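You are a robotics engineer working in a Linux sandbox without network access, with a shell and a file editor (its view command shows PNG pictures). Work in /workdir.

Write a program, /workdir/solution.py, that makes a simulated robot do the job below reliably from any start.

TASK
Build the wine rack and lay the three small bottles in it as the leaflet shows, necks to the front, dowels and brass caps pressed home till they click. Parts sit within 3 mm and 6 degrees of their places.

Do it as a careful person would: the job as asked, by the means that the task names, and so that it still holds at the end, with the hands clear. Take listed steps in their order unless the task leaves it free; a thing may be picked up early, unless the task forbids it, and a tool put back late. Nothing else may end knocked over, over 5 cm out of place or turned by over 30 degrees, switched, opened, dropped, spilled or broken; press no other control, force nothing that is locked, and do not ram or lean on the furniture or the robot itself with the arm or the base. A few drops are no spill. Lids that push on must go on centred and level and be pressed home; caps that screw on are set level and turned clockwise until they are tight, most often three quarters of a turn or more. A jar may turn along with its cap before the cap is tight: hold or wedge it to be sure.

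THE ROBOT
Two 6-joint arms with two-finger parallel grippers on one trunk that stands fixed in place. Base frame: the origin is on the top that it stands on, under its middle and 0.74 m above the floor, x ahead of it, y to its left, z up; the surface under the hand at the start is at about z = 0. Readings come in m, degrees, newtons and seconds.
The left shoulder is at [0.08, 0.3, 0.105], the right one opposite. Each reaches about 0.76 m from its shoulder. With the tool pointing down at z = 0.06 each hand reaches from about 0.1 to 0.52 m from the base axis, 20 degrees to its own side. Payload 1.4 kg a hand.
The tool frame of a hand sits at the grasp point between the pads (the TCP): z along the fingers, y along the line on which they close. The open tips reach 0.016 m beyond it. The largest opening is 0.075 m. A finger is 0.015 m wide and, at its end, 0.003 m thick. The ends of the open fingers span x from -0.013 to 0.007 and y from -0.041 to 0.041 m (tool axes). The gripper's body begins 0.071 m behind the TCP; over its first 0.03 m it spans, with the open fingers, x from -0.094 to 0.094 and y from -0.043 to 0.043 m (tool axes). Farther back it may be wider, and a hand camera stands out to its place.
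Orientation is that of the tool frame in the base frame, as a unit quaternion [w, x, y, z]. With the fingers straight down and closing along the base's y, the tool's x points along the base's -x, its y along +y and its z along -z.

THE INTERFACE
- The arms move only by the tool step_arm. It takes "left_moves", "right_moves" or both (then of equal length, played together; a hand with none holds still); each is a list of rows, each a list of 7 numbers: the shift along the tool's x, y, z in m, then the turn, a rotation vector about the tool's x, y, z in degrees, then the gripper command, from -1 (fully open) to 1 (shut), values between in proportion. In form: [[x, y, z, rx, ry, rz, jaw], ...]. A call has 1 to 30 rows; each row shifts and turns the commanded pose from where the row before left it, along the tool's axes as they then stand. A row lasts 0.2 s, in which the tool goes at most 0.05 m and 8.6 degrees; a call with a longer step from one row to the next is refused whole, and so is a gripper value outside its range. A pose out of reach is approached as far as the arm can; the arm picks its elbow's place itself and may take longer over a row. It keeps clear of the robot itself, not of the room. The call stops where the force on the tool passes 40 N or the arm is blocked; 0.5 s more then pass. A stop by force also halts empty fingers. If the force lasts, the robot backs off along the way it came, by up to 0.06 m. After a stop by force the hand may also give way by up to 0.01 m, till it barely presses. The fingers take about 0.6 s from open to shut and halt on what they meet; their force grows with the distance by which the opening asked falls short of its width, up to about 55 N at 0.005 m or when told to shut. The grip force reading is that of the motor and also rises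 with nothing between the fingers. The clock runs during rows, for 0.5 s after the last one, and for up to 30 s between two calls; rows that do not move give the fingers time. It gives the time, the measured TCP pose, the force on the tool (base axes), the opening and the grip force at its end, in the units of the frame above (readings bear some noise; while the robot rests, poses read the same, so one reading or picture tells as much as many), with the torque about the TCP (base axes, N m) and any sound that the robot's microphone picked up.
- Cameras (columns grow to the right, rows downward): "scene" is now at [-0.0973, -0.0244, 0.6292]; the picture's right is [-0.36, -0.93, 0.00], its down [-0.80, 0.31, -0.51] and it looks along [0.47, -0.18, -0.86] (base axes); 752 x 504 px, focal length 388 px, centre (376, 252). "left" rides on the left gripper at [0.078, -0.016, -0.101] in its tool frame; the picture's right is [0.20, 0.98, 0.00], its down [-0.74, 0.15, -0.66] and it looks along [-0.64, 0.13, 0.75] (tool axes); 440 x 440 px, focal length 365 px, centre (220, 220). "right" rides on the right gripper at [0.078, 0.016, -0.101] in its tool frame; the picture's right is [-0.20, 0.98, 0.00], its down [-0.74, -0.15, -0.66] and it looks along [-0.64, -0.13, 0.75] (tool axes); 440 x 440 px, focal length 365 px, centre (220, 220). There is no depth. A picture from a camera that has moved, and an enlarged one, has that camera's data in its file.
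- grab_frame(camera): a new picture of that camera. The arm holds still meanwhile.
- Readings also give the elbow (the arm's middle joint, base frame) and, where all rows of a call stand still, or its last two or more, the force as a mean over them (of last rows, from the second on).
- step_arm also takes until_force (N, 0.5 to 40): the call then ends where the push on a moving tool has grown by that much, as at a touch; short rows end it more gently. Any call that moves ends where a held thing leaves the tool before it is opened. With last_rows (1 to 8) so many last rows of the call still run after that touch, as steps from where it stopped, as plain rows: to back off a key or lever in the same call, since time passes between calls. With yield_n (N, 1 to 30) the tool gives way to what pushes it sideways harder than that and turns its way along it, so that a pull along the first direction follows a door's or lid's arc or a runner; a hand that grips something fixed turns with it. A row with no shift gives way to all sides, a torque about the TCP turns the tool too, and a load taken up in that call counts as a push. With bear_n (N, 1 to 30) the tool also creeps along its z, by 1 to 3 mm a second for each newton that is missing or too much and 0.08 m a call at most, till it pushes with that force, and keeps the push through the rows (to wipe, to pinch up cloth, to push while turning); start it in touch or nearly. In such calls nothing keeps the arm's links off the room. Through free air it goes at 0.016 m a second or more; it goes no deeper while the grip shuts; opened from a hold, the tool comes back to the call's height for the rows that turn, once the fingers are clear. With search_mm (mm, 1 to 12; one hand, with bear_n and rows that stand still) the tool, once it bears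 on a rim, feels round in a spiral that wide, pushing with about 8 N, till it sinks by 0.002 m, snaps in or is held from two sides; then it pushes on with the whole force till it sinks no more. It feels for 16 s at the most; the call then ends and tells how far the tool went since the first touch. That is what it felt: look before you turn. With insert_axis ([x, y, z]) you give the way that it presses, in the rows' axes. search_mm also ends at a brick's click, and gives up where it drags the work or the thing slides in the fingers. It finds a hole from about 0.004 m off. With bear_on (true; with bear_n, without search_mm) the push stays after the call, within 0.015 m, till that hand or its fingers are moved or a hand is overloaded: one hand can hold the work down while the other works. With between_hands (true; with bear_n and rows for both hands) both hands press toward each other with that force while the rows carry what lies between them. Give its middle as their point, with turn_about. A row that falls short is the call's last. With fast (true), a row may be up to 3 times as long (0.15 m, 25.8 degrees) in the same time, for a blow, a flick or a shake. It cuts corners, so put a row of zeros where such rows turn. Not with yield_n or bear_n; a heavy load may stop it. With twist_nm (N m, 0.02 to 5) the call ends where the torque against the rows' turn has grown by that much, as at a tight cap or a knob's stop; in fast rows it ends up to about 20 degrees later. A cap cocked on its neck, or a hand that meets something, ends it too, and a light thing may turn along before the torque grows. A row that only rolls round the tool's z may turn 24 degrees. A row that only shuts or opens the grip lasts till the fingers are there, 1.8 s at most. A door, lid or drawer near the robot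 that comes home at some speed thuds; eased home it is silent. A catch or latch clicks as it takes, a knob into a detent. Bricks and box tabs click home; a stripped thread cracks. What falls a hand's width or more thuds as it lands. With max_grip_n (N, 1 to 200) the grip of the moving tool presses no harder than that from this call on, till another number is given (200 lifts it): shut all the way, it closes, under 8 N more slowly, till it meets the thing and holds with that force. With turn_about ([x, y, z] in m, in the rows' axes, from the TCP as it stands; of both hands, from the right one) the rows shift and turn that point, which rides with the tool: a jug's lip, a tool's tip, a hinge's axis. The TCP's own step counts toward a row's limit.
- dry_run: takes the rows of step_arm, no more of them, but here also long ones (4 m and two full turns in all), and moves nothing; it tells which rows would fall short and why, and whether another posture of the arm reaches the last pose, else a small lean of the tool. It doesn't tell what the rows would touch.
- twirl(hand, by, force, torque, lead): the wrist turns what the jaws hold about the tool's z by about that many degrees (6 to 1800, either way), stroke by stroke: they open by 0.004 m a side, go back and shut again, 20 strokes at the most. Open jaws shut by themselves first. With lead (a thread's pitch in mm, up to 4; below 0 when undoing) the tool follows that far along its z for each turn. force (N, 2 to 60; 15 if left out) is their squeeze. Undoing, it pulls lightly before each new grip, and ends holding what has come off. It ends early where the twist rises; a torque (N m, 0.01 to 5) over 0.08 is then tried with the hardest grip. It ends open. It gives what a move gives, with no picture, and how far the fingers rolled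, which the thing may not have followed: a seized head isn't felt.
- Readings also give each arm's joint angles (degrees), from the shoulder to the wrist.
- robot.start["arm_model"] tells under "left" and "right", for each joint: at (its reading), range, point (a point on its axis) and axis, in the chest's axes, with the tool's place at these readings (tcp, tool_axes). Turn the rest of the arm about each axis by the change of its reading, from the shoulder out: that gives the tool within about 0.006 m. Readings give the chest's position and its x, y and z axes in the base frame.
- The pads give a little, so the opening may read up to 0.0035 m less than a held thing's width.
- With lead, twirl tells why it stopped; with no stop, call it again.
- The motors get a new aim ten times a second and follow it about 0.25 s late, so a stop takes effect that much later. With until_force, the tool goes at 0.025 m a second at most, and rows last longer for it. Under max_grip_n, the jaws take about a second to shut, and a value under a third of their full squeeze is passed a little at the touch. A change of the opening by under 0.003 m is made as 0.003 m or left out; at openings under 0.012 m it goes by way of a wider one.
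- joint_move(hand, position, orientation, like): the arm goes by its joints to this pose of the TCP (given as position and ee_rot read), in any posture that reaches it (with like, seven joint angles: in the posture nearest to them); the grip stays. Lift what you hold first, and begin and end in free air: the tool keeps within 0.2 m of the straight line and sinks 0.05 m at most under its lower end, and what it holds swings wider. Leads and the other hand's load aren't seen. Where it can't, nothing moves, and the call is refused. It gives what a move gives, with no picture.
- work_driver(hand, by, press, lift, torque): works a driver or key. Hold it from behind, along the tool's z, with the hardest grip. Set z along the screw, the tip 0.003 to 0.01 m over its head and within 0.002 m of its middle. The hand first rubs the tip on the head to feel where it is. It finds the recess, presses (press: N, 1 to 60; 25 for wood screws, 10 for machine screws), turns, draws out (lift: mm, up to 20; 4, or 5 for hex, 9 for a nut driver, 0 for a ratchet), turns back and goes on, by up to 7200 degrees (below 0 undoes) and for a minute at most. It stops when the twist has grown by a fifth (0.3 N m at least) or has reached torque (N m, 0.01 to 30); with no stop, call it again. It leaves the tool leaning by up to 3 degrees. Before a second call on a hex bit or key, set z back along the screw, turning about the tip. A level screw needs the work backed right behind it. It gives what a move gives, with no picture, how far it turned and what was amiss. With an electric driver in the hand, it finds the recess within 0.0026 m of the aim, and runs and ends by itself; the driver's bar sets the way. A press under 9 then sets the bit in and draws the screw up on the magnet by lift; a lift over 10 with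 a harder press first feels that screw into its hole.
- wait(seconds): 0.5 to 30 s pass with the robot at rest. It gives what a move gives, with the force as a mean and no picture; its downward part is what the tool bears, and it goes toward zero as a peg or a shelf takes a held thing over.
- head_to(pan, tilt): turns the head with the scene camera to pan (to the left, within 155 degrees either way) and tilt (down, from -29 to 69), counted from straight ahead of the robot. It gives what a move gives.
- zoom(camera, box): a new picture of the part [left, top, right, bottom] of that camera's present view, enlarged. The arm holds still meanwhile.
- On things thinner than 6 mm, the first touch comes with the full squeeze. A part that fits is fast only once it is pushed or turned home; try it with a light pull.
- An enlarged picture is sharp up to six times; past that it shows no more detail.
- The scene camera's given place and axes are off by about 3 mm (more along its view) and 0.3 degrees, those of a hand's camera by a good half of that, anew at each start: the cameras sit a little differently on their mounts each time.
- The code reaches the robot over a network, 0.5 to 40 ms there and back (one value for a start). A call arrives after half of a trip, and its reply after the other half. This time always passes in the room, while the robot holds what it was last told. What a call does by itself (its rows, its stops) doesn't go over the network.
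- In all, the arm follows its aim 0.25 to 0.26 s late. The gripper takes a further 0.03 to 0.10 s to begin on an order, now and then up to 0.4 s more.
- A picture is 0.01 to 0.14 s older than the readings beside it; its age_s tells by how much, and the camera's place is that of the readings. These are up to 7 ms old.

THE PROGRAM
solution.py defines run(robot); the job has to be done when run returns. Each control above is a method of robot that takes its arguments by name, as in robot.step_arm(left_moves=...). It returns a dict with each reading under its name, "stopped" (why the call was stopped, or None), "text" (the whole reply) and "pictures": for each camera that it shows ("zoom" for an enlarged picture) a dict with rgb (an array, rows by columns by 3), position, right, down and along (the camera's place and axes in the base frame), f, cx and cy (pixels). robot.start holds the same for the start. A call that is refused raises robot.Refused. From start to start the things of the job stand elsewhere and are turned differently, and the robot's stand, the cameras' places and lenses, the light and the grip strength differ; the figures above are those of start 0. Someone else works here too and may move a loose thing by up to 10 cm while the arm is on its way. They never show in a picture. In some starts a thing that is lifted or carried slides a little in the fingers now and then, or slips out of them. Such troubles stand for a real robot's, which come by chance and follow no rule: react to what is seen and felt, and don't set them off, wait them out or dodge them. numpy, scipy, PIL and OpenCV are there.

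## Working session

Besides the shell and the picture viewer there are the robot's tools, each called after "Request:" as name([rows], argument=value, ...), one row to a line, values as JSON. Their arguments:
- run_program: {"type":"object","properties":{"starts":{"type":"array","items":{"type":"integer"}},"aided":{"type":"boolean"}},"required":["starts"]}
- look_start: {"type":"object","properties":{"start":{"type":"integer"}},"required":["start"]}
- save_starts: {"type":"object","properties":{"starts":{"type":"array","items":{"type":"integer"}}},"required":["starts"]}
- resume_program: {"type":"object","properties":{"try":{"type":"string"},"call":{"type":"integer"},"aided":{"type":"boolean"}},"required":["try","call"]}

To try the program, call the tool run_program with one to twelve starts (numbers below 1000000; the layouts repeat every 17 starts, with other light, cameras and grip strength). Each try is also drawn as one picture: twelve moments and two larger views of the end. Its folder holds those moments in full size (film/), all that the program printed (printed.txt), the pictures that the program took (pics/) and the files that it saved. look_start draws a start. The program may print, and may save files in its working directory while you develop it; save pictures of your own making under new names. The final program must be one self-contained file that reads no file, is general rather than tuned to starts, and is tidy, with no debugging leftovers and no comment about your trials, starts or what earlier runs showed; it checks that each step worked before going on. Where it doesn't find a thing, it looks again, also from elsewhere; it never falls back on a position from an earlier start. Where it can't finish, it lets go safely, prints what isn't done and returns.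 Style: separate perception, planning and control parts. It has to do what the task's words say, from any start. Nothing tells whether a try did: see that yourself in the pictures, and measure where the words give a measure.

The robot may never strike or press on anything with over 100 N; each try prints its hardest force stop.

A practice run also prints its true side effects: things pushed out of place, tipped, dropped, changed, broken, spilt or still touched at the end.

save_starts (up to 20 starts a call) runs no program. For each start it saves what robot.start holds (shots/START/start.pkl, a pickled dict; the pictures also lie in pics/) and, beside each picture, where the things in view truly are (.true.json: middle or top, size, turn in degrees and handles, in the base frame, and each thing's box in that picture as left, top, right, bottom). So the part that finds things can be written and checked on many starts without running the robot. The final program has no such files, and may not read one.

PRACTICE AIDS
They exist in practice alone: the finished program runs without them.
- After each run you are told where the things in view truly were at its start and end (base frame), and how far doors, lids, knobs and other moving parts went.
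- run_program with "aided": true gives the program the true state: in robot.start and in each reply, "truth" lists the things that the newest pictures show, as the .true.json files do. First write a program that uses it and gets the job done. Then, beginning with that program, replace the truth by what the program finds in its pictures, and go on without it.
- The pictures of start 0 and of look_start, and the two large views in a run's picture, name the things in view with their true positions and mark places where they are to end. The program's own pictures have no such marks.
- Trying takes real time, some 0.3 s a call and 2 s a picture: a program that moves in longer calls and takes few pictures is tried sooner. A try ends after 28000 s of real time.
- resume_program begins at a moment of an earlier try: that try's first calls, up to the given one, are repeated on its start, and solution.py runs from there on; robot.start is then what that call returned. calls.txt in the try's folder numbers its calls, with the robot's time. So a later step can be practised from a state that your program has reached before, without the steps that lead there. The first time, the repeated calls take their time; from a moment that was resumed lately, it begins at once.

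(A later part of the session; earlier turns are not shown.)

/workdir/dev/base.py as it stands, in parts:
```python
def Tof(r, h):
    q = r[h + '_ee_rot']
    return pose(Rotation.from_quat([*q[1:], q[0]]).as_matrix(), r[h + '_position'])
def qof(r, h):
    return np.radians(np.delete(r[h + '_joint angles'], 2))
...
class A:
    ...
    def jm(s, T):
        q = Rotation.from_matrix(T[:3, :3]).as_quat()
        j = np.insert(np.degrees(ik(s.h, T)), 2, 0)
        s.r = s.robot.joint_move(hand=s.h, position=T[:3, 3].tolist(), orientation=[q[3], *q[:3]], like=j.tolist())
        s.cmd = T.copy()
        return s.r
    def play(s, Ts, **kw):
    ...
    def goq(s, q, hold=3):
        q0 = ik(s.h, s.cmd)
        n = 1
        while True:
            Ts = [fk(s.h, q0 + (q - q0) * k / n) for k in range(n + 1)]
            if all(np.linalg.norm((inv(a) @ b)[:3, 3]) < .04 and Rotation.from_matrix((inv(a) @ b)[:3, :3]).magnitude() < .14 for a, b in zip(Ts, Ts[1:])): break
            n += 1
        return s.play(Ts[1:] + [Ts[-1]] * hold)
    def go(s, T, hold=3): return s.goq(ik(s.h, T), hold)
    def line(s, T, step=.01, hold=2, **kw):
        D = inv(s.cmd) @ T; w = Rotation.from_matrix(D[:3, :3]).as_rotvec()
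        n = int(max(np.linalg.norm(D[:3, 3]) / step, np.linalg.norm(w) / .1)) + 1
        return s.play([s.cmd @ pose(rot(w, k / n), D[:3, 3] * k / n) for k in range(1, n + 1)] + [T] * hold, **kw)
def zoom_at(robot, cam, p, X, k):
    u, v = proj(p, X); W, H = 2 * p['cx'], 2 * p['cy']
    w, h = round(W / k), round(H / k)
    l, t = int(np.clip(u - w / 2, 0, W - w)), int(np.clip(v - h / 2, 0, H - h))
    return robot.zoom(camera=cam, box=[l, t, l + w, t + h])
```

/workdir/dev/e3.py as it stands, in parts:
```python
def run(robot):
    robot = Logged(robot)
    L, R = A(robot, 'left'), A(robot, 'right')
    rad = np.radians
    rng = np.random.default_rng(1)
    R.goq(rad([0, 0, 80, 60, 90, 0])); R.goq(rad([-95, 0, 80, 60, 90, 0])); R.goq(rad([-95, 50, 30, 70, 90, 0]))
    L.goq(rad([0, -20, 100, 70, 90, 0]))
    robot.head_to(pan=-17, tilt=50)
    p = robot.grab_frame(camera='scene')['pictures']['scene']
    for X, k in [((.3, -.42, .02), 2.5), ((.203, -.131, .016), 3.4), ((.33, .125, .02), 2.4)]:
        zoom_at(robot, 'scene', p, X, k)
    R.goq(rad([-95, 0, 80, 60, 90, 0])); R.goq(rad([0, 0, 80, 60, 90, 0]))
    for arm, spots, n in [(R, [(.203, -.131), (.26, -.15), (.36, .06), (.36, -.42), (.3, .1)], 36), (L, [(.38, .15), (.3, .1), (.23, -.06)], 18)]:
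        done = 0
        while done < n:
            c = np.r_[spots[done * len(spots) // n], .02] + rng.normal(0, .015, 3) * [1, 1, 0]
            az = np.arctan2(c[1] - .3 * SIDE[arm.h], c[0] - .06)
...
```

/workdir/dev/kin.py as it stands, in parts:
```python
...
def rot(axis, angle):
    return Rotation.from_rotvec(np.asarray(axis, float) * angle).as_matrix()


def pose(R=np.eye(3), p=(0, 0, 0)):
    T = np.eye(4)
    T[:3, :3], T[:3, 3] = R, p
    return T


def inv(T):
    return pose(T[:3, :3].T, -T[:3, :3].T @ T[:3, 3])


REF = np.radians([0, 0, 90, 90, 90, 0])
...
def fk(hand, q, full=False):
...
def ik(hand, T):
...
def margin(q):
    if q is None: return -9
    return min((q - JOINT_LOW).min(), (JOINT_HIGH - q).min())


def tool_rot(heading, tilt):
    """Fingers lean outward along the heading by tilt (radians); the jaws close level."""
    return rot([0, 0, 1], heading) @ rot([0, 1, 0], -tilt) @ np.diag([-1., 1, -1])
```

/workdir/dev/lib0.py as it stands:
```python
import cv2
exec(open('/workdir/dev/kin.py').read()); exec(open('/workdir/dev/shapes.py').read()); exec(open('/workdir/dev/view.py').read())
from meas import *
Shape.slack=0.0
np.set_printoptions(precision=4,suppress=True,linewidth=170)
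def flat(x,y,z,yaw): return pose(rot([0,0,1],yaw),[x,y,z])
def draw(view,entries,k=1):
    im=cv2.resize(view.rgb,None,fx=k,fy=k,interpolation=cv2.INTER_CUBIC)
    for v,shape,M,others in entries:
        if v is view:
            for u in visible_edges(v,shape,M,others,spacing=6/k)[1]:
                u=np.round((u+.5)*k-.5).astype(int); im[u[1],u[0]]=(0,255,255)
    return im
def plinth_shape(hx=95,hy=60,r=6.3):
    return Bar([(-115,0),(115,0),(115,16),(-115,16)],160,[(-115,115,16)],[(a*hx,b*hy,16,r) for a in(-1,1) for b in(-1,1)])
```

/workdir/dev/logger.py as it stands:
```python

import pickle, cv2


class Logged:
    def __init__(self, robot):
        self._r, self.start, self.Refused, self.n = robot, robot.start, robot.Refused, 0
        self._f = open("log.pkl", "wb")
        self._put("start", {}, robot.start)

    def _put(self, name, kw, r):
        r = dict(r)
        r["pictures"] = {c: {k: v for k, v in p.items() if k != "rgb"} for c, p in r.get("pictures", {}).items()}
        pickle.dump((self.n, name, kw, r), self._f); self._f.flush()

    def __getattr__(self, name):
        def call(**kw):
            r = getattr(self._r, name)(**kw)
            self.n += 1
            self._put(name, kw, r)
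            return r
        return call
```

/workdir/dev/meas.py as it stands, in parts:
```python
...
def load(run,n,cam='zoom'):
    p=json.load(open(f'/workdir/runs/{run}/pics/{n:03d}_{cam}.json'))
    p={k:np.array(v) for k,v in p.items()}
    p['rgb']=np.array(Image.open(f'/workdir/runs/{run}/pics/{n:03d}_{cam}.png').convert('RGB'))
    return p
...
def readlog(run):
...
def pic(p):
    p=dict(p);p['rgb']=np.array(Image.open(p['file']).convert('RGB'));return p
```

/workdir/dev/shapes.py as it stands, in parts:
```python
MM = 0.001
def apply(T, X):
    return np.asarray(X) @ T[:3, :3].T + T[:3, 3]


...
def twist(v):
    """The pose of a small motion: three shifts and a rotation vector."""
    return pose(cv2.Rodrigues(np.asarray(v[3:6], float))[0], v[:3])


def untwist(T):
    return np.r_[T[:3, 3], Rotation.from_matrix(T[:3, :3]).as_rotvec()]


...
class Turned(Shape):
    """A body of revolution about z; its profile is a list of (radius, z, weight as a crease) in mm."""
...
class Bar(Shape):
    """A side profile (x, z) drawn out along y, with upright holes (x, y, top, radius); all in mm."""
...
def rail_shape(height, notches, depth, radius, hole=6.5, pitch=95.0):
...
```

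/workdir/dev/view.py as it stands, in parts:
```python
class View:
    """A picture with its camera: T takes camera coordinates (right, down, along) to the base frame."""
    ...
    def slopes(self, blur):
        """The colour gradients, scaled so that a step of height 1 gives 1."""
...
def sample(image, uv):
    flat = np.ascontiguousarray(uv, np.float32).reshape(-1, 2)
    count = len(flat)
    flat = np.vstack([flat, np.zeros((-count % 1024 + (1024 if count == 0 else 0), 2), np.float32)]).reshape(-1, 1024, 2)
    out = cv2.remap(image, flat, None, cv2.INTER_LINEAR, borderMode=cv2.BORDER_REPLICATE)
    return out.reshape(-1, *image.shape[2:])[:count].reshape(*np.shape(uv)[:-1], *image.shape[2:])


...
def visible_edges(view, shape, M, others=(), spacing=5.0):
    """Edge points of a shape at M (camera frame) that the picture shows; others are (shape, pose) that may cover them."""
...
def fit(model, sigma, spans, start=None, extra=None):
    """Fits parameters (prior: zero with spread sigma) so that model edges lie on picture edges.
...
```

```bash
cd /workdir/dev; cat > parts.py <<'EOF'
PLINTH_HOLES = np.array([(x, y, 16.0) for y in (60, -60) for x in (-95, 95)]) * MM
DOME = [(10.3 * np.cos(a) ** 0.93, 14.5 + 7.5 * np.sin(a) ** 0.93, 0) for a in np.linspace(0, np.pi / 2, 7)[:-1]]
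SHAPES = {
    "plinth": Bar([(-115, 0), (115, 0), (115, 16), (-115, 16)], 160, [(-115, 115, 16)],
                  [(*(hole / MM), 6.3) for hole in PLINTH_HOLES]),
    "low back rail": rail_shape(20, [37, -37], 13, 27),
    "low neck rail": rail_shape(32, [37, -37], 11, 13),
    "top back rail": rail_shape(20, [0], 13, 27),
    "top neck rail": rail_shape(32, [0], 11, 13),
    "dowel": Turned([(0, 0, 0), (4.4, 0, 0.5), (5.9, 1.5, 0), (5.9, 46.5, 0), (4.4, 48, 0.5), (0, 48, 0)], [(5.9, 1, 47)]),
    "post": Turned([(0, 0, 0), (12, 0, 1), (12, 49.7, 0.7), (6, 49.7, 0.4), (6, 81.1, 0.2), (4.1, 83, 0.4), (0, 83, 0)],
                   [(12, 0, 49.7), (6, 49, 82)]),
    "cap": Turned([(0, 0, 0), (10.3, 0, 1), *DOME, (0, 22, 0)], [(10.3, 0, 15), (7, 14, 20)]),
    "bottle": Turned([(0, 0, 0), (23.5, 0, 0.3), (26, 3, 0), (26, 19, 0.6), (26, 26, 0.6), (26, 78.5, 0.6), (26, 89.5, 0.6), (26, 114, 0),
                      (12, 140, 0), (12, 152.5, 1), (12, 190, 0.6), (0, 190, 0)], [(26, 2, 114), (19, 113, 127), (12, 126, 190)]),
}
EOF
cat >> lib0.py <<'EOF'
exec(open('/workdir/dev/parts.py').read())
exec(open('/workdir/dev/base.py').read())
EOF
cat >> view.py <<'EOF'


def edge_maps(view, blur):
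    """How clearly an edge passes each pixel, for eight directions of its normal."""
    key = ("maps", blur)
    if key not in view._slopes:
        gx, gy = view.slopes(blur)
        mx, my = gx.mean(-1), gy.mean(-1)
        cx, cy = gx - mx[..., None], gy - my[..., None]
        xx, xy, yy = mx * mx + 3 * (cx * cx).sum(-1), mx * my + 3 * (cx * cy).sum(-1), my * my + 3 * (cy * cy).sum(-1)
        maps = []
        for a in np.arange(8) * np.pi / 8:
            c, s = np.cos(a), np.sin(a)
            across = np.maximum(xx * c * c + 2 * xy * c * s + yy * s * s, 0)
            step = np.maximum(np.sqrt(across) - np.sqrt(np.maximum(xx + yy - across, 0)), 0) ** 2
            maps.append(step / (step + 0.1 ** 2))
        view._slopes[key] = np.array(maps, np.float32)
    return view._slopes[key]


def direction_bins(normal):
    return np.round(np.arctan2(normal[..., 1], normal[..., 0]) * 8 / np.pi).astype(int) % 8
EOF
cat > c1.py <<'EOF'
from lib0 import *
import sys
S=SHAPES;rad=np.radians
B=lambda y:pose(rot([0,1,0],-np.pi/2),[.469,y,.043])
objs=[(S['plinth'],flat(.2032,-.1315,0,rad(-17)-.0055))]+[(S[n],flat(x,.125,.009,-np.pi/2)) for n,x in [('low back rail',.313),('low neck rail',.361),('top back rail',.409),('top neck rail',.457)]]
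objs+=[(S['post'],flat(.263,y,.009,0)) for y in (.094,.156,.218)]+[(S['post'],flat(.371,-.019,0,0))]+[(S['bottle'],B(y)) for y in(-.345,-.425,-.505)]+[(S['cap'],flat(.223,y,.009,0)) for y in(-.394,-.456,-.518)]+[(S['cap'],flat(.206,-.335,.009,0))]
def ents(v,T):
    Ms=[(s,inv(T)@P) for s,P in objs]
    Ms=[(s,M) for s,M in Ms if M[2,3]>-.05 and np.abs(M[:2,3]).max()<.7*M[2,3]+.2]
    return [(v,s,M,[m for m in Ms if m[1] is not M]) for s,M in Ms]
def solve(v,T):
    maps=edge_maps(v,2.5)*v.mask;best=(-1,)
    pad=60;maps=np.pad(maps,((0,0),(pad,pad),(pad,pad)))
    for roll in np.radians([-4,-2,0,2,4]):
        T1=T@twist([0,0,0,0,0,roll])
        e=[visible_edges(v,s,M,o,8) for _,s,M,o in ents(v,T1)]
        uv,n,W=[np.concatenate([x[k] for x in e]) for k in(1,2,3)]
        sc=np.zeros((2*pad+1,)*2,'f4')
        for (u,w),b,k in zip(np.round(uv).astype(int),direction_bins(n),W): sc+=k*maps[b,w:w+2*pad+1,u:u+2*pad+1]
        sc/=W.sum()+1e-9;j,i=np.unravel_index(sc.argmax(),sc.shape)
        if sc.max()>best[0]: best=(sc.max(),[0,0,0,(j-pad)/v.f,-(i-pad)/v.f,roll])
    ins=v.inside
    v.inside=lambda uv,border=3: ins(uv)&(sample(v.mask,uv)>.5)
    p,C,s=fit(lambda p:ents(v,T@twist(p)),[.02]*3+[.1]*3,[.01,.008,.006,.004,.003,.002,.001,.001],start=best[1])
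    s=np.array(s);return T@twist(p),np.sqrt(np.diag(C)),(s[:,0]*s[:,1]).sum()/s[:,1].sum(),s[:,1].sum()
run=sys.argv[1];log=readlog(run);out=[]
for h in ['right','left']:
    rs=[r for n,name,kw,r in log if name=='grab_frame' and kw['camera']==h]
    V=[View(pic(r['pictures'][h])) for r in rs]
    st=np.array([v.rgb.mean(-1) for v in V]);m=np.percentile(st,75,axis=0)<85
    mask=(1-cv2.dilate(m.astype('u1'),np.ones((9,9)))).astype('f4');cv2.imwrite(f'/workdir/pics/mask_{h}.png',mask*255)
    for r,v in zip(rs,V):
        v.mask=mask;T,sd,sup,n=solve(v,v.T)
        out.append(dict(h=h,q=qof(r,h),Tr=Tof(r,h),Cr=v.T,C=T,sd=sd,sup=sup,n=n,F=r[h+'_force'],M=r[h+'_wrist_torque']));v._slopes={}
pickle.dump(out,open(f'cal_{run}.pkl','wb'))
EOF
time (python3 c1.py 006_start0 & python3 c1.py 006_start17; wait); cat > c2.py <<'EOF'
from lib0 import *
import sys
np.set_printoptions(precision=1)
for o in pickle.load(open(f'cal_{sys.argv[1]}.pkl','rb'))[:int(sys.argv[2])]:
    Tt=o['C']@inv(o['Cr'])@o['Tr'];e=untwist(inv(o['Tr'])@Tt)
    print(o['h'][0],np.degrees(o['q']).round().astype(int),'%.2f %d sd%.1f'%(o['sup'],o['n'],o['sd'][:3].max()*1e3),(Tt-o['Tr'])[:3,3]*1e3,np.degrees(e[3:]))
EOF
python3 c2.py 006_start0 30
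```

```text
[ WARN:0@1.513] global loadsave.cpp:1063 imwrite_ Unsupported depth image for selected encoder is fallbacked to CV_8U.
[ WARN:0@1.555] global loadsave.cpp:1063 imwrite_ Unsupported depth image for selected encoder is fallbacked to CV_8U.
Traceback (most recent call last):
  File "/workdir/dev/c1.py", line 34, in <module>
    out.append(dict(h=h,q=qof(r,h),Tr=Tof(r,h),Cr=v.T,C=T,sd=sd,sup=sup,n=n,F=r[h+'_force'],M=r[h+'_wrist_torque']));v._slopes={}
                          ~~~^^^^^
  File "<string>", line 6, in qof
KeyError: 'right_joint angles'
Traceback (most recent call last):
  File "/workdir/dev/c1.py", line 34, in <module>
    out.append(dict(h=h,q=qof(r,h),Tr=Tof(r,h),Cr=v.T,C=T,sd=sd,sup=sup,n=n,F=r[h+'_force'],M=r[h+'_wrist_torque']));v._slopes={}
                          ~~~^^^^^
  File "<string>", line 6, in qof
KeyError: 'right_joint angles'

real	0m2.408s
user	0m3.407s
sys	0m0.922s
Traceback (most recent call last):
  File "/workdir/dev/c2.py", line 4, in <module>
    for o in pickle.load(open(f'cal_{sys.argv[1]}.pkl','rb'))[:int(sys.argv[2])]:
                         ~~~~^^^^^^^^^^^^^^^^^^^^^^^^^^^^^^^
FileNotFoundError: [Errno 2] No such file or directory: 'cal_006_start0.pkl'
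```

```bash
cd /workdir/dev; sed -i "s/rs=\[r for n,name,kw,r in log if name=='grab_frame' and kw\['camera'\]==h\]/last=None;rs=[]\n    for n,name,kw,r in log:\n        if 'left_position' in r: last=r\n        if name=='grab_frame' and kw['camera']==h: rs.append({**last,**r})/; s/mask\*255/(mask*255).astype('u1')/" c1.py;  time (python3 c1.py 006_start0 & python3 c1.py 006_start17; wait); python3 c2.py 006_start0 30; ls -l --time-style=full-iso ../runs/006*/pics/{004,170}* | awk '{print $7,$9}'
```

```text
r [ 32 -15 119  70  68  67] 0.94 292 sd0.7 [-0.4  3.4  2.5] [-2.2 -1.2 -0.6]
r [ 34 -16 119  71  68  69] 0.94 310 sd0.6 [-1.8  3.7  2.7] [-2.1 -1.1 -0.8]
r [ 33 -16 122  69  67  68] 0.95 264 sd0.8 [-0.5  2.9  2.3] [-2.1 -1.1 -0.7]
r [ 26 -17 120  75  62  66] 0.95 257 sd0.7 [-0.9  2.8  1.5] [-1.9 -1.1 -1. ]
r [ 49   5 102  83  73  66] 0.96 236 sd1.7 [-0.5  5.8 -0.1] [-2.7 -1.2 -0.6]
r [ 59   0 104  79  92 100] 0.90 336 sd0.5 [-2.4  6.7  1.9] [-2.2  0.3  0.3]
r [ 35  -1 109  80  71  69] 0.95 219 sd1.2 [-0.5  4.7  0.2] [-2.5 -1.1 -0.8]
r [ 36  -3 109  80  68  48] 0.96 244 sd0.8 [0.3 4.4 0.2] [-2.  -1.9 -0.6]
r [ 38  -4 109  78  68  71] 0.95 253 sd1.0 [-0.6  3.5  0.7] [-2.2 -1.  -0.6]
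r [ 39  -6 108  78  70  72] 0.94 285 sd0.8 [-1.9  4.   1.8] [-2.2 -0.9 -0.8]
r [ 38  -4 110  77  68  71] 0.94 259 sd0.9 [-0.7  4.   1. ] [-2.3 -1.  -0.7]
r [ 25 -17 122  73  66  53] 0.94 222 sd0.8 [-1.2  2.9  1.6] [-1.7 -1.5 -0.9]
r [ 28  -7 109  79  92 -70] 0.91 337 sd1.0 [-1.6  3.6  1.6] [ 2.  -1.1  0.5]
r [ 32 -16 114  72  73  74] 0.92 327 sd0.9 [-0.5  2.2  3.6] [-2.3 -0.8 -0.4]
r [55  5 95 82 90 90] 0.94 312 sd0.7 [-1.8  6.4  2.3] [-2.6  0.   0.2]
r [ 17  -9 106  81  87 -98] 0.91 329 sd0.8 [-2.5  2.2  3.7] [ 2.1  0.4 -0.1]
r [51  7 93 83 88 79] 0.92 230 sd0.8 [-0.8  5.6  1.9] [-2.6 -0.4  0.1]
r [51  7 91 84 89 80] 0.93 250 sd0.6 [-3.1  6.1  1.7] [-2.6 -0.8 -0.1]
r [51  9 94 82 87 79] 0.94 227 sd0.8 [-0.7  5.9  1.1] [-2.7 -0.5  0. ]
r [  15   -5  109   82   86 -101] 0.92 209 sd1.0 [-0.2  2.5  2.6] [ 2.2  0.5 -0.1]
r [ 49 -11 109  77  85  71] 0.93 260 sd0.7 [-1.   4.5  2.6] [-2.4 -0.9  0. ]
r [58 22 77 78 96 -9] 0.85 833 sd0.4 [-3.6  6.   0.9] [ 0.1 -2.3  0.6]
r [46 24 76 64 73 77] 0.89 804 sd0.4 [-3.3  4.1  4.1] [-2.1 -0.8 -0.8]
r [ 60  21  77  78 108 -26] 0.85 907 sd0.4 [-4.5  6.1  0.4] [ 0.5 -1.9  1. ]
r [49 18 78 79 77  6] 0.88 715 sd0.4 [-3.9  6.2  1.5] [-0.1 -2.3 -0.7]
r [48 16 78 80 77  7] 0.88 737 sd0.5 [-3.8  5.6  2.4] [-0.1 -2.4 -0.5]
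r [48 18 80 78 75  6] 0.88 712 sd0.4 [-2.   5.   1.5] [-0.2 -2.3 -0.4]
r [ 50  18  80  72 101 -71] 0.85 909 sd0.4 [-4.   3.8  3.2] [ 1.7 -0.8  0.8]
r [ 51   5 102  54  78  22] 0.89 759 sd0.3 [-2.1  4.6  3.7] [-0.6 -2.3 -0.2]
r [ 40  22  78  73  89 -92] 0.85 891 sd0.3 [-4.5  5.2  3.8] [ 2.1 -0.1  0. ]
real	0m33.411s
user	1m4.962s
sys	0m0.961s
ls: cannot access '../runs/006*/pics/004*': No such file or directory
ls: cannot access '../runs/006*/pics/170*': No such file or directory
```

```bash
cd /workdir/dev; cat > c3.py <<'EOF'
from lib0 import *
from scipy.optimize import least_squares
np.set_printoptions(precision=2)
def grav(h,q):
    T,P,A=fk(h,q,True)
    pts=[((P[1]+P[2])/2,1.2,1),((P[2]+P[3])/2,1.0,2),(P[4],.45,3),(P[5],.35,4),(apply(T,[-.035,0,-.095]),.6,5)]
    return np.array([sum(np.cross(c-P[j],[0,0,-9.81*m])@A[j] for c,m,k in pts if k>=j) for j in range(6)])
for run in ['006_start0','006_start17']:
  D=pickle.load(open(f'cal_{run}.pkl','rb'))
  for h in ['right','left']:
    d=[o for o in D if o['h']==h and o['sup']>.7 and o['sd'][:3].max()<.0015]
    X=np.mean([inv(o['Tr'])@o['Cr'] for o in d],0);u,_,vt=np.linalg.svd(X[:3,:3]);X[:3,:3]=u@vt
    for o in d: o['qq']=ik(h,o['Cr']@inv(X));o['g']=grav(h,o['qq'])
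    for name,use in [('off',[0,1]),('off+sag',[0,1,2]),('off+sag+base',[0,1,2,3]),('off+sag+play',[0,1,2,4])]:
        m=np.zeros((5,6));m[use]=1
        sig=np.array([[.03]*6,[.002]*3+[.005]*3,[.003,.003,.003,.02,.02,.02],[.002]*3+[.005]*3,[.01]*6])
        def res(p,raw=False):
            p=p.reshape(5,6);P=p*m*sig;r=[]
            for o in d:
                Tm=twist(P[3])@fk(h,o['qq']+P[0]+P[2]*o['g']+P[4]*np.tanh(o['g']/.1))@X@twist(P[1])
                Tt=o['C']@inv(X);Tm=Tm@inv(X)
                r.append(np.r_[(Tt-Tm)[:3,3]*1e3,np.degrees(untwist(inv(Tm)@Tt)[3:])])
            r=np.array(r)
            return r if raw else np.r_[(r/[.5,.5,.5,.15,.15,.15]).ravel(),p.ravel()]
        s=least_squares(res,np.zeros(30),loss='soft_l1');P=s.x.reshape(5,6)*m*sig;r=res(s.x,True)
        print(run,h,len(d),name,'rms',r.std(0),'max',np.abs(r).max(0))
        if name=='off+sag': print('    off',np.degrees(P[0]),'cam',P[1,:3]*1e3,np.degrees(P[1,3:]),'sag deg/Nm',np.degrees(P[2]))
EOF
python3 c3.py
```

```text
006_start0 right 47 off rms [2.1  2.26 1.37 0.3  0.19 0.18] max [6.9  7.64 2.58 0.64 0.44 0.41]
006_start0 right 47 off+sag rms [1.95 2.43 0.57 0.31 0.22 0.2 ] max [6.8  7.74 1.34 0.72 0.44 0.46]
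    off [ 0.8  -2.15  1.15 -1.98  0.15  0.9 ] cam [ 0.29 -0.55 -0.97] [-0.09  0.22  0.2 ] sag deg/Nm [-0.    0.13 -0.    0.27  0.49  0.52]
006_start0 right 47 off+sag+base rms [0.84 0.59 0.36 0.12 0.13 0.18] max [1.75 1.33 0.88 0.33 0.27 0.39]
006_start0 right 47 off+sag+play rms [1.94 2.49 0.57 0.29 0.22 0.2 ] max [6.87 7.93 1.45 0.69 0.42 0.5 ]
006_start0 left 24 off rms [1.1  1.84 1.63 0.28 0.37 0.18] max [3.43 4.4  3.48 0.77 0.72 0.47]
006_start0 left 24 off+sag rms [1.14 1.87 1.51 0.24 0.39 0.19] max [3.53 4.45 3.36 0.67 0.97 0.47]
    off [-0.52  1.53 -1.17  1.42  0.03 -1.88] cam [ 0.47 -0.    1.45] [-0.04  0.15  0.15] sag deg/Nm [-0.   -0.06  0.07  0.1   1.46 -0.25]
006_start0 left 24 off+sag+base rms [0.64 0.51 0.53 0.13 0.11 0.15] max [1.77 1.12 1.07 0.38 0.27 0.34]
006_start0 left 24 off+sag+play rms [1.09 1.83 1.55 0.21 0.38 0.18] max [3.44 4.74 3.48 0.5  0.93 0.39]
006_start17 right 47 off rms [2.38 2.59 1.43 0.3  0.19 0.19] max [7.87 8.75 2.64 0.65 0.49 0.44]
006_start17 right 47 off+sag rms [2.24 2.77 0.55 0.31 0.21 0.21] max [7.71 8.87 1.5  0.66 0.43 0.5 ]
    off [ 0.96 -2.27  1.21 -1.92  0.18  1.13] cam [ 0.16 -0.65 -0.57] [-0.1   0.07  0.09] sag deg/Nm [ 0.    0.14 -0.01  0.15  0.58  0.57]
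006_start17 right 47 off+sag+base rms [0.83 0.54 0.32 0.11 0.12 0.18] max [1.73 1.26 0.85 0.27 0.25 0.41]
006_start17 right 47 off+sag+play rms [2.22 2.82 0.55 0.29 0.21 0.2 ] max [7.77 9.02 1.61 0.63 0.46 0.5 ]
006_start17 left 24 off rms [1.07 1.82 1.56 0.28 0.36 0.17] max [3.39 4.11 3.36 0.67 0.7  0.45]
006_start17 left 24 off+sag rms [1.14 1.83 1.42 0.23 0.4  0.17] max [3.68 4.19 3.19 0.58 1.03 0.45]
    off [-0.47  1.5  -1.41  1.54 -0.01 -1.69] cam [-0.77 -0.31 -1.96] [-0.06  0.09  0.2 ] sag deg/Nm [-0.   -0.06  0.09  0.11  1.75 -0.28]
006_start17 left 24 off+sag+base rms [0.62 0.49 0.46 0.12 0.1  0.14] max [1.69 1.31 1.16 0.32 0.21 0.33]
006_start17 left 24 off+sag+play rms [1.1  1.78 1.46 0.2  0.39 0.16] max [3.6  4.46 3.22 0.38 0.98 0.37]
```

```bash
cd /workdir/dev; cat > c4.py <<'EOF'
from lib0 import *
from scipy.optimize import least_squares
np.set_printoptions(precision=2)
exec(open('c3.py').read().split('for run in')[0].split('precision=2)')[1])
for run in ['006_start0','006_start17']:
  D=pickle.load(open(f'cal_{run}.pkl','rb'))
  for h in ['right','left']:
    d=[o for o in D if o['h']==h]
    X=np.mean([inv(o['Tr'])@o['Cr'] for o in d],0);u,_,vt=np.linalg.svd(X[:3,:3]);X[:3,:3]=u@vt
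    prev=None;dr=np.zeros(6)
    for i,o in enumerate(d):
        o['qq']=ik(h,o['Cr']@inv(X));o['g']=grav(h,o['qq'])
        if prev is not None:
            dq=o['qq']-prev
            if np.abs(dq).max()<.06: dr=-(1 if i%8==1 else -1)*np.array([1,-1,-1,1,1,1.])
            else: dr=np.tanh(dq/.03)
        o['dir']=dr;prev=o['qq']
    d=[o for o in d if o['sup']>.7 and o['sd'][:3].max()<.0015]
    for name,use in [('base',[0,1,2,3]),('base+dir',[0,1,2,3,5]),('base+gain',[0,1,2,3,6]),('base+sin',[0,1,2,3,7,8]),('all',[0,1,2,3,4,5,6,7,8])]:
        m=np.zeros((9,6));m[use]=1
        sig=np.array([[.03]*6,[.002]*3+[.005]*3,[.003,.003,.003,.02,.02,.02],[.02]*3+[.02]*3,[.01]*6,[.01]*6,[.02]*6,[.02]*6,[.02]*6])
        def res(p,raw=False):
            P=np.zeros((9,6));P[use]=p.reshape(-1,6);P*=sig;r=[]
            for o in d:
                q=o['qq']
                Tm=twist(P[3])@fk(h,q+P[0]+P[2]*o['g']+P[4]*np.tanh(o['g']/.1)+P[5]*o['dir']+P[6]*(q-REF)+P[7]*np.sin(q)+P[8]*np.cos(q))@X@twist(P[1])
                Tt=o['C']@inv(X);Tm=Tm@inv(X)
                r.append(np.r_[(Tt-Tm)[:3,3]*1e3,np.degrees(untwist(inv(Tm)@Tt)[3:])])
            r=np.array(r)
            return r if raw else np.r_[(r/[.5,.5,.5,.15,.15,.15]).ravel(),p.ravel()]
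        s=least_squares(res,np.zeros(6*len(use)),loss='soft_l1',max_nfev=15);P=np.zeros((9,6));P[use]=s.x.reshape(-1,6);P*=sig;r=res(s.x,True)
        print(run,h,len(d),name,'rms',r.std(0))
        if name=='base+dir': print('    off',np.degrees(P[0]),'cam',P[1,:3]*1e3,np.degrees(P[1,3:]),'sag',np.degrees(P[2]),'\n    base',P[3,:3]*1e3,np.degrees(P[3,3:]),'dir',np.degrees(P[5]))
EOF
python3 c4.py
```

```text
006_start0 right 47 base rms [0.83 0.6  0.36 0.12 0.13 0.18]
006_start0 right 47 base+dir rms [0.39 0.29 0.29 0.11 0.1  0.07]
    off [-0.   -0.19 -1.42 -0.9  -0.01  0.02] cam [ 0.29  0.51 -0.27] [0.   0.19 0.14] sag [ 0.    0.03  0.06  0.36  0.77 -0.37] 
    base [-7.13  0.23 -4.1 ] [ 0.13 -0.24 -0.12] dir [-0.2  -0.04 -0.04 -0.06 -0.12 -0.11]
006_start0 right 47 base+gain rms [0.76 0.62 0.33 0.11 0.13 0.16]
006_start0 right 47 base+sin rms [0.77 0.62 0.33 0.11 0.12 0.16]
006_start0 right 47 all rms [0.32 0.26 0.28 0.1  0.09 0.06]
006_start0 left 24 base rms [0.63 0.52 0.53 0.13 0.11 0.15]
006_start0 left 24 base+dir rms [0.35 0.31 0.39 0.13 0.08 0.08]
    off [-0.25  0.77 -0.64  2.   -0.77 -1.57] cam [ 0.34 -0.42  2.09] [-0.03  0.04  0.05] sag [ 0.    0.05  0.04  0.64  1.17 -0.16] 
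    base [ 8.65  0.21 -4.64] [ 0.18 -1.24 -0.02] dir [-0.19 -0.06 -0.02 -0.06 -0.1  -0.1 ]
006_start0 left 24 base+gain rms [0.63 0.51 0.51 0.13 0.11 0.15]
006_start0 left 24 base+sin rms [0.61 0.52 0.51 0.12 0.1  0.15]
006_start0 left 24 all rms [0.3  0.29 0.38 0.1  0.07 0.07]
006_start17 right 47 base rms [0.82 0.55 0.31 0.11 0.12 0.18]
006_start17 right 47 base+dir rms [0.39 0.23 0.27 0.1  0.08 0.06]
    off [ 0.02 -0.18 -1.48 -0.95  0.01  0.12] cam [0.28 0.53 0.37] [-0.01  0.02  0.01] sag [ 0.    0.03  0.09  0.32  0.88 -0.29] 
    base [-8.33  0.3  -3.51] [ 0.12 -0.2  -0.12] dir [-0.2  -0.04 -0.04 -0.05 -0.1  -0.1 ]
006_start17 right 47 base+gain rms [0.75 0.58 0.29 0.1  0.11 0.16]
006_start17 right 47 base+sin rms [0.75 0.58 0.29 0.1  0.11 0.16]
006_start17 right 47 all rms [0.3  0.21 0.25 0.09 0.08 0.05]
006_start17 left 24 base rms [0.6  0.49 0.47 0.11 0.1  0.14]
006_start17 left 24 base+dir rms [0.31 0.28 0.36 0.12 0.06 0.08]
    off [-0.28  0.72 -0.77  1.97 -0.8  -1.5 ] cam [-0.91 -0.66 -1.61] [-0.05 -0.01  0.09] sag [ 0.    0.05  0.08  0.61  1.34 -0.14] 
    base [ 8.43 -0.29 -4.18] [ 0.16 -1.25 -0.01] dir [-0.18 -0.05 -0.03 -0.07 -0.1  -0.09]
006_start17 left 24 base+gain rms [0.59 0.49 0.46 0.12 0.1  0.14]
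006_start17 left 24 base+sin rms [0.58 0.5  0.45 0.11 0.09 0.14]
006_start17 left 24 all rms [0.27 0.27 0.35 0.09 0.06 0.07]
```

```bash
cd /workdir
cd dev; cat > e4.py <<'EOF'

def run(robot):
    robot = Logged(robot)
    R = A(robot, 'right')
    rad = np.radians
    rng = np.random.default_rng(1)
    out = []
    def seq(tag, qs):
        r = R.play([fk('right', q) for q in qs]); out.append((tag, np.array(qs), r))
    for P in [pose(tool_rot(.5, rad(10)), [.36, -.12, .09]), pose(tool_rot(.7, rad(10)), [.2, -.17, .09])]:
        q0 = ik('right', P); R.goq(q0)
        for tag, amp, n, hold in [('r4', 2.5, 4, 3), ('r2', 2.5, 2, 3), ('r8', 2.5, 8, 3), ('r1', 2.0, 1, 3)]:
            for s in (1, -1):
                for i in range(4):
                    q = q0 + rad(rng.uniform(-.7, .7, 6)); d = s * rad(amp) * np.array([1, 1, -1, 1, 1, 1])
                    seq((tag, s), [q - d] * 4 + [q - d * (1 - k / n) for k in range(1, n + 1)] + [q] * hold)
                    if i == 0: seq((tag + 'w', s), [q] * 10)
        for tag, amp, n, per in [('d1', 1.6, 20, 1), ('d2', 1.3, 12, 2)]:
            for i in range(6):
                q = q0 + rad(rng.uniform(-.7, .7, 6)); d = rad(amp) * np.array([1, 1, -1, 1, 1, 1])
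                seq((tag, 1), [q + d * (-1) ** k * (1 - k / n) for k in range(n) for _ in range(per)] + [q] * 2)
        for j in range(6):
            for s in (1, -1):
                for k in range(1, 11):
                    q = q0.copy(); q[j] += rad(.25 * k if s > 0 else 2.5 - .3 * k)
                    seq(('creep', j), [q] * 2)
    pickle.dump(out, open('out.pkl', 'wb'))
EOF
cat kin.py logger.py base.py e4.py > ../solution.py
```

```text
(no output)
```

Request:
run_program(starts=[6])

```text
start 6: the program ran to its end; ended at 575 s after 347 calls; force stops 0; side effects: none; picture: runs/007_start6/film.png
truly, at the start (base frame, m): limestone plinth middle [0.199, -0.111, 0.008], turned 10.0 degrees; rack post middle [0.263, 0.218, 0.051], turned -90.0 degrees; rack post middle [0.257, 0.163, 0.051], turned -67.0 degrees; rack post middle [0.263, 0.094, 0.051], turned -90.0 degrees; rack post middle [0.263, 0.032, 0.051], turned -90.0 degrees; two bottle back rail middle [0.313, 0.125, 0.019], turned -90.0 degrees; two bottle neck rail middle [0.361, 0.125, 0.025], turned -90.0 degrees; one bottle back rail middle [0.409, 0.125, 0.019], turned -90.0 degrees; one bottle neck rail middle [0.457, 0.125, 0.025], turned -90.0 degrees; small merlot bottle middle [0.375, -0.425, 0.043], turned -90.0 degrees; small rose bottle middle [0.375, -0.505, 0.043], turned -90.0 degrees; small chardonnay bottle middle [0.375, -0.345, 0.043], turned -90.0 degrees; beech dowel middle [0.212, 0.218, 0.035], turned -90.0 degrees; brass post cap middle [0.223, -0.332, 0.02], turned -90.0 degrees; beech dowel middle [0.212, 0.156, 0.035], turned -90.0 degrees; beech dowel middle [0.212, 0.094, 0.035], turned -90.0 degrees
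truly, at the end (base frame, m): limestone plinth middle [0.199, -0.111, 0.008], turned 10.0 degrees; rack post middle [0.263, 0.218, 0.051], turned -90.0 degrees; rack post middle [0.257, 0.163, 0.051], turned -67.0 degrees; rack post middle [0.263, 0.094, 0.051], turned -90.0 degrees; rack post middle [0.263, 0.032, 0.051], turned -90.0 degrees; two bottle back rail middle [0.313, 0.125, 0.019], turned -90.0 degrees; two bottle neck rail middle [0.361, 0.125, 0.025], turned -90.0 degrees; one bottle back rail middle [0.409, 0.125, 0.019], turned -90.0 degrees; one bottle neck rail middle [0.457, 0.125, 0.025], turned -90.0 degrees; small merlot bottle middle [0.375, -0.425, 0.043], turned -90.0 degrees; small rose bottle middle [0.375, -0.505, 0.043], turned -90.0 degrees; small chardonnay bottle middle [0.375, -0.345, 0.043], turned -90.0 degrees; beech dowel middle [0.212, 0.218, 0.035], turned -90.0 degrees; brass post cap middle [0.223, -0.332, 0.02], turned -90.0 degrees; beech dowel middle [0.212, 0.156, 0.035], turned -90.0 degrees; brass post cap middle [0.223, -0.394, 0.02], turned -90.0 degrees
```

```bash
cd /workdir/dev; cat > a4.py <<'EOF'
from lib0 import *
np.set_printoptions(precision=2)
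out=pickle.load(open(glob.glob('/workdir/runs/007*/out.pkl')[0],'rb'))
half=len(out)//2;h='right'
from collections import defaultdict
for part in (out[:half],out[half:]):
    G=defaultdict(list)
    for tag,qs,r in part: G[tag].append((np.degrees(qof(r,h)-qs[-1]),(Tof(r,h)-fk(h,qs[-1]))[:3,3]*1e3,np.degrees(qof(r,h))))
    for t,v in G.items():
        e=np.array([x[0] for x in v]);p=np.array([x[1] for x in v])
        if t[0]=='creep': print(t,e[:,t[1]].round(1))
        elif not t[0].endswith('w') or t[0]=='r4w': print(t,e.mean(0),'sd',e.std(0),'pos sd',p.std(0))
E=[];Tq=[]
for tag,qs,r in out:
    T,P,A=fk(h,qof(r,h),True);E.append(qof(r,h)-qs[-1]);Tq.append(np.cross(A,T[:3,3]-P)@r[h+'_force']+A@r[h+'_wrist_torque'])
E=np.array(E);Tq=np.array(Tq)
for j in range(6): print(j,np.polyfit(E[:,j],Tq[:,j],1),np.corrcoef(E[:,j],Tq[:,j])[0,1])
EOF
python3 a4.py
```

```text
('r4', 1) [-0.45 -0.9   1.06 -0.81 -0.6  -0.84] sd [0.05 0.19 0.22 0.2  0.03 0.12] pos sd [0.25 0.47 1.69]
('r4w', 1) [-0.39 -0.92  0.67 -0.62 -0.62 -0.78] sd [0. 0. 0. 0. 0. 0.] pos sd [0. 0. 0.]
('r4', -1) [ 0.46  1.22 -0.77  0.84  0.66  0.71] sd [0.09 0.3  0.22 0.21 0.16 0.14] pos sd [0.28 0.39 1.39]
('r4w', -1) [ 0.48  0.9  -0.29  0.52  0.79  0.75] sd [0. 0. 0. 0. 0. 0.] pos sd [0. 0. 0.]
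('r2', 1) [-0.31 -0.83  1.17 -0.88 -0.58 -0.68] sd [0.05 0.15 0.14 0.21 0.08 0.16] pos sd [0.11 0.25 1.36]
('r2', -1) [ 0.47  1.45 -0.85  0.96  0.76  0.83] sd [0.01 0.12 0.1  0.1  0.06 0.1 ] pos sd [0.21 0.26 1.01]
('r8', 1) [-0.56 -0.78  1.25 -0.94 -0.68 -0.81] sd [0.02 0.14 0.28 0.2  0.11 0.04] pos sd [0.41 0.44 0.76]
('r8', -1) [ 0.4   1.05 -0.51  0.69  0.71  0.61] sd [0.07 0.31 0.08 0.06 0.09 0.08] pos sd [0.26 0.32 1.38]
('r1', 1) [-0.47 -0.56  1.25 -0.93 -0.56 -0.72] sd [0.11 0.17 0.13 0.06 0.16 0.11] pos sd [0.6  0.28 1.64]
('r1', -1) [ 0.31  0.95 -0.35  0.61  0.64  0.62] sd [0.06 0.31 0.18 0.11 0.07 0.06] pos sd [0.39 0.3  2.31]
('d1', 1) [-0.1   0.54  0.49 -0.17  0.08  0.04] sd [0.04 0.36 0.27 0.23 0.12 0.25] pos sd [1.23 0.83 2.35]
('d2', 1) [-0.2   0.27  0.56 -0.35 -0.07 -0.16] sd [0.09 0.31 0.13 0.05 0.08 0.05] pos sd [0.57 0.39 1.96]
('creep', 0) [-0.7 -0.9 -0.8 -0.8 -0.9 -0.8 -0.8 -0.9 -0.8 -0.9 -0.6 -0.4 -0.3 -0.1  0.1  0.1  0.   0.3  0.2  0.1]
('creep', 1) [-0.2 -0.5 -0.7 -0.8 -1.  -1.3 -1.5 -0.8 -1.  -1.3 -0.9 -0.6 -0.3  0.   0.3  0.6  0.9  1.1  1.4  1.7]
('creep', 2) [ 0.  -0.2 -0.5 -0.7 -0.6 -0.3 -0.6 -0.8 -0.7 -0.8 -0.5 -0.2  0.1  0.4  0.7  1.   1.2  0.9  1.1  1. ]
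('creep', 3) [-0.1 -0.4 -0.6 -0.9 -1.  -1.3 -1.2 -1.2 -1.4 -1.3 -0.9 -0.7 -0.4 -0.1  0.1  0.4  0.7  0.9  0.8  0.7]
('creep', 4) [-0.4 -0.6 -0.8 -1.1 -0.6 -0.8 -1.  -0.8 -1.  -0.9 -0.6 -0.4 -0.1  0.2  0.4  0.7  0.6  0.9  0.9  0.8]
('creep', 5) [-0.7 -0.5 -0.7 -0.7 -0.8 -0.7 -0.9 -0.8 -0.6 -0.8 -0.5 -0.3  0.   0.2  0.5  0.7  0.9  1.2  0.8  1. ]
('r4', 1) [-0.51 -0.08  1.1  -1.34 -0.67 -0.86] sd [0.05 0.09 0.02 0.08 0.08 0.06] pos sd [0.17 0.24 0.27]
('r4w', 1) [-0.44 -0.17  1.02 -1.22 -0.6  -0.71] sd [0. 0. 0. 0. 0. 0.] pos sd [0. 0. 0.]
('r4', -1) [ 0.62  1.34 -0.69  0.23  0.75  0.77] sd [0.18 0.18 0.13 0.14 0.14 0.06] pos sd [0.12 0.68 0.31]
('r4w', -1) [ 0.38  1.04 -0.48  0.19  0.76  0.71] sd [0. 0. 0. 0. 0. 0.] pos sd [0. 0. 0.]
('r2', 1) [-0.42 -0.04  1.11 -1.44 -0.69 -0.66] sd [0.26 0.13 0.11 0.02 0.21 0.2 ] pos sd [0.51 0.2  0.18]
('r2', -1) [ 0.6   1.24 -0.66  0.19  0.74  0.83] sd [0.1  0.05 0.06 0.08 0.08 0.08] pos sd [0.28 0.18 0.18]
('r8', 1) [-0.32 -0.05  1.17 -1.51 -0.56 -0.51] sd [0.1  0.15 0.19 0.17 0.13 0.1 ] pos sd [0.34 0.26 0.49]
('r8', -1) [ 0.64  1.59 -0.99  0.41  0.78  0.87] sd [0.11 0.15 0.13 0.13 0.14 0.16] pos sd [0.54 0.48 0.27]
('r1', 1) [-0.34  0.05  0.86 -1.37 -0.52 -0.55] sd [0.07 0.15 0.03 0.16 0.03 0.15] pos sd [0.5  0.65 0.51]
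('r1', -1) [ 0.76  1.48 -0.97  0.4   0.91  0.94] sd [0.16 0.23 0.09 0.1  0.07 0.04] pos sd [0.31 0.16 0.53]
('d1', 1) [ 0.25  1.06 -0.34 -0.21  0.26  0.21] sd [0.05 0.12 0.35 0.24 0.1  0.22] pos sd [1.23 1.19 1.32]
('d2', 1) [ 0.25  0.6   0.04 -0.38  0.06  0.29] sd [0.08 0.08 0.05 0.06 0.06 0.1 ] pos sd [0.3  0.41 0.1 ]
('creep', 0) [-0.1  0.  -0.2 -0.2 -0.1 -0.2 -0.3 -0.3 -0.3 -0.3 -0.1  0.2  0.3  0.4  0.7  0.9  0.9  0.8  0.9  0.8]
('creep', 1) [ 0.2  0.  -0.2 -0.5 -0.3 -0.2 -0.4 -0.2 -0.4 -0.3  0.   0.3  0.6  0.9  1.2  1.5  1.3  1.2  1.1  1.4]
('creep', 2) [-0.3 -0.5 -0.7 -0.9 -0.9 -0.9 -0.9 -0.9 -0.9 -0.9 -0.6 -0.3 -0.   0.2  0.5  0.8  1.   0.9  1.   1. ]
('creep', 3) [-0.7 -1.  -1.1 -1.3 -1.5 -1.4 -1.6 -1.3 -1.4 -1.2 -0.9 -0.7 -0.4 -0.1  0.1  0.4  0.6  0.7  0.6  0.5]
('creep', 4) [ 0.  -0.2 -0.5 -0.4 -0.7 -0.6 -0.6 -0.5 -0.6 -0.5 -0.2  0.1  0.3  0.6  0.6  0.9  1.   1.2  0.9  1.2]
('creep', 5) [ 0.1 -0.  -0.3 -0.1 -0.4 -0.  -0.3  0.1 -0.2 -0.   0.3  0.5  0.7  1.   1.1  1.5  1.8  1.6  1.8  1.8]
0 [24.04 -0.06] 0.5943766202492433
1 [-16.02   0.35] -0.34604379456223555
2 [121.8   -0.22] 0.8538523984561186
3 [-44.83  -0.21] -0.5327376711962871
4 [-6.49  0.02] -0.28460130783383625
5 [ 7.3  -0.01] 0.73968892075326
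```

```bash
cd /workdir
cd dev; cat > e5.py <<'EOF'

def run(robot):
    robot = Logged(robot)
    R = A(robot, 'right')
    rad = np.radians
    robot.head_to(pan=-12, tilt=55)
    p = robot.grab_frame(camera='scene')['pictures']['scene']
    eye = np.array(p['position']); P = np.array([.27, -.08, .2]); sight = (P - eye) / np.linalg.norm(P - eye)
    for axis, sgn in [(1, 1), (1, -1), (0, -1)]:
        best = None
        for a in np.arange(0, 6.28, .1):
            u = np.cross(sight, [0, 0, 1]); u /= np.linalg.norm(u); z = rot(sight, a) @ u
            Rt = np.c_[np.cross(sgn * sight, z), sgn * sight, z] if axis == 1 else np.c_[sgn * sight, np.cross(z, sgn * sight), z]
            T = pose(Rt, P); m = margin(ik('right', T))
            if m > .05 and (best is None or m > best[0]): best = (m, T)
        if best is None: continue
        T = best[1]; R.goq(rad([20, 0, 80, 50, 90, 0]), 0); R.go(T, 5)
        for jaw in (-1, .4):
            R.jaw = jaw; R.play([R.cmd] * 4); zoom_at(robot, 'scene', p, (T @ [-.01, 0, -.05, 1])[:3], p['f'] ** -1 * 1150)
    R.go(pose(tool_rot(.7, .1), [.24, -.13, .12]), 2)
    for jaw in (-1, -.5, .1, .4, .7, 1):
        R.jaw = jaw; r = R.play([R.cmd] * 4); robot.grab_frame(camera='right'); print(jaw, r['right_finger_gap'], r['right_grip_force'])
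    q0 = rad([20, 0, 85, 50, 90, 0]); R.goq(q0); R.jm(fk('right', q0))
    for d in ([20, 0, 0, 0, 0, 20], [0, 15, -15, 0, 25, 0], [0, 0, 0, -25, 0, 0]):
        for n in (5,):
            for a, b in ((q0, q0 + rad(d)), (q0 + rad(d), q0)):
                r = R.play([fk('right', a + (b - a) * k / n) for k in range(1, n + 1)]); e = [np.degrees(qof(r, 'right') - b)]
                for k in range(2): r = R.play([R.cmd]); e.append(np.degrees(qof(r, 'right') - b))
                print(d, np.round(e, 1).tolist())
    # push the plinth near its far left corner towards the right
    T = pose(tool_rot(.7, .15), [.31, -.055, .1]); R.go(T); R.jm(T); T[2, 3] = .024; r = R.line(T); print(r['right_position'], r['right_force'])
    for k in range(5):
        T = T.copy(); T[1, 3] -= .03; r = R.line(T, step=.005); print(r['right_position'], r['right_force'])
    T = T.copy(); T[2, 3] = .12; R.line(T); R.goq(rad([-60, 0, 80, 60, 90, 0])); robot.grab_frame(camera='scene')
EOF
cat kin.py logger.py base.py e5.py > ../solution.py
```

```text
(no output)
```

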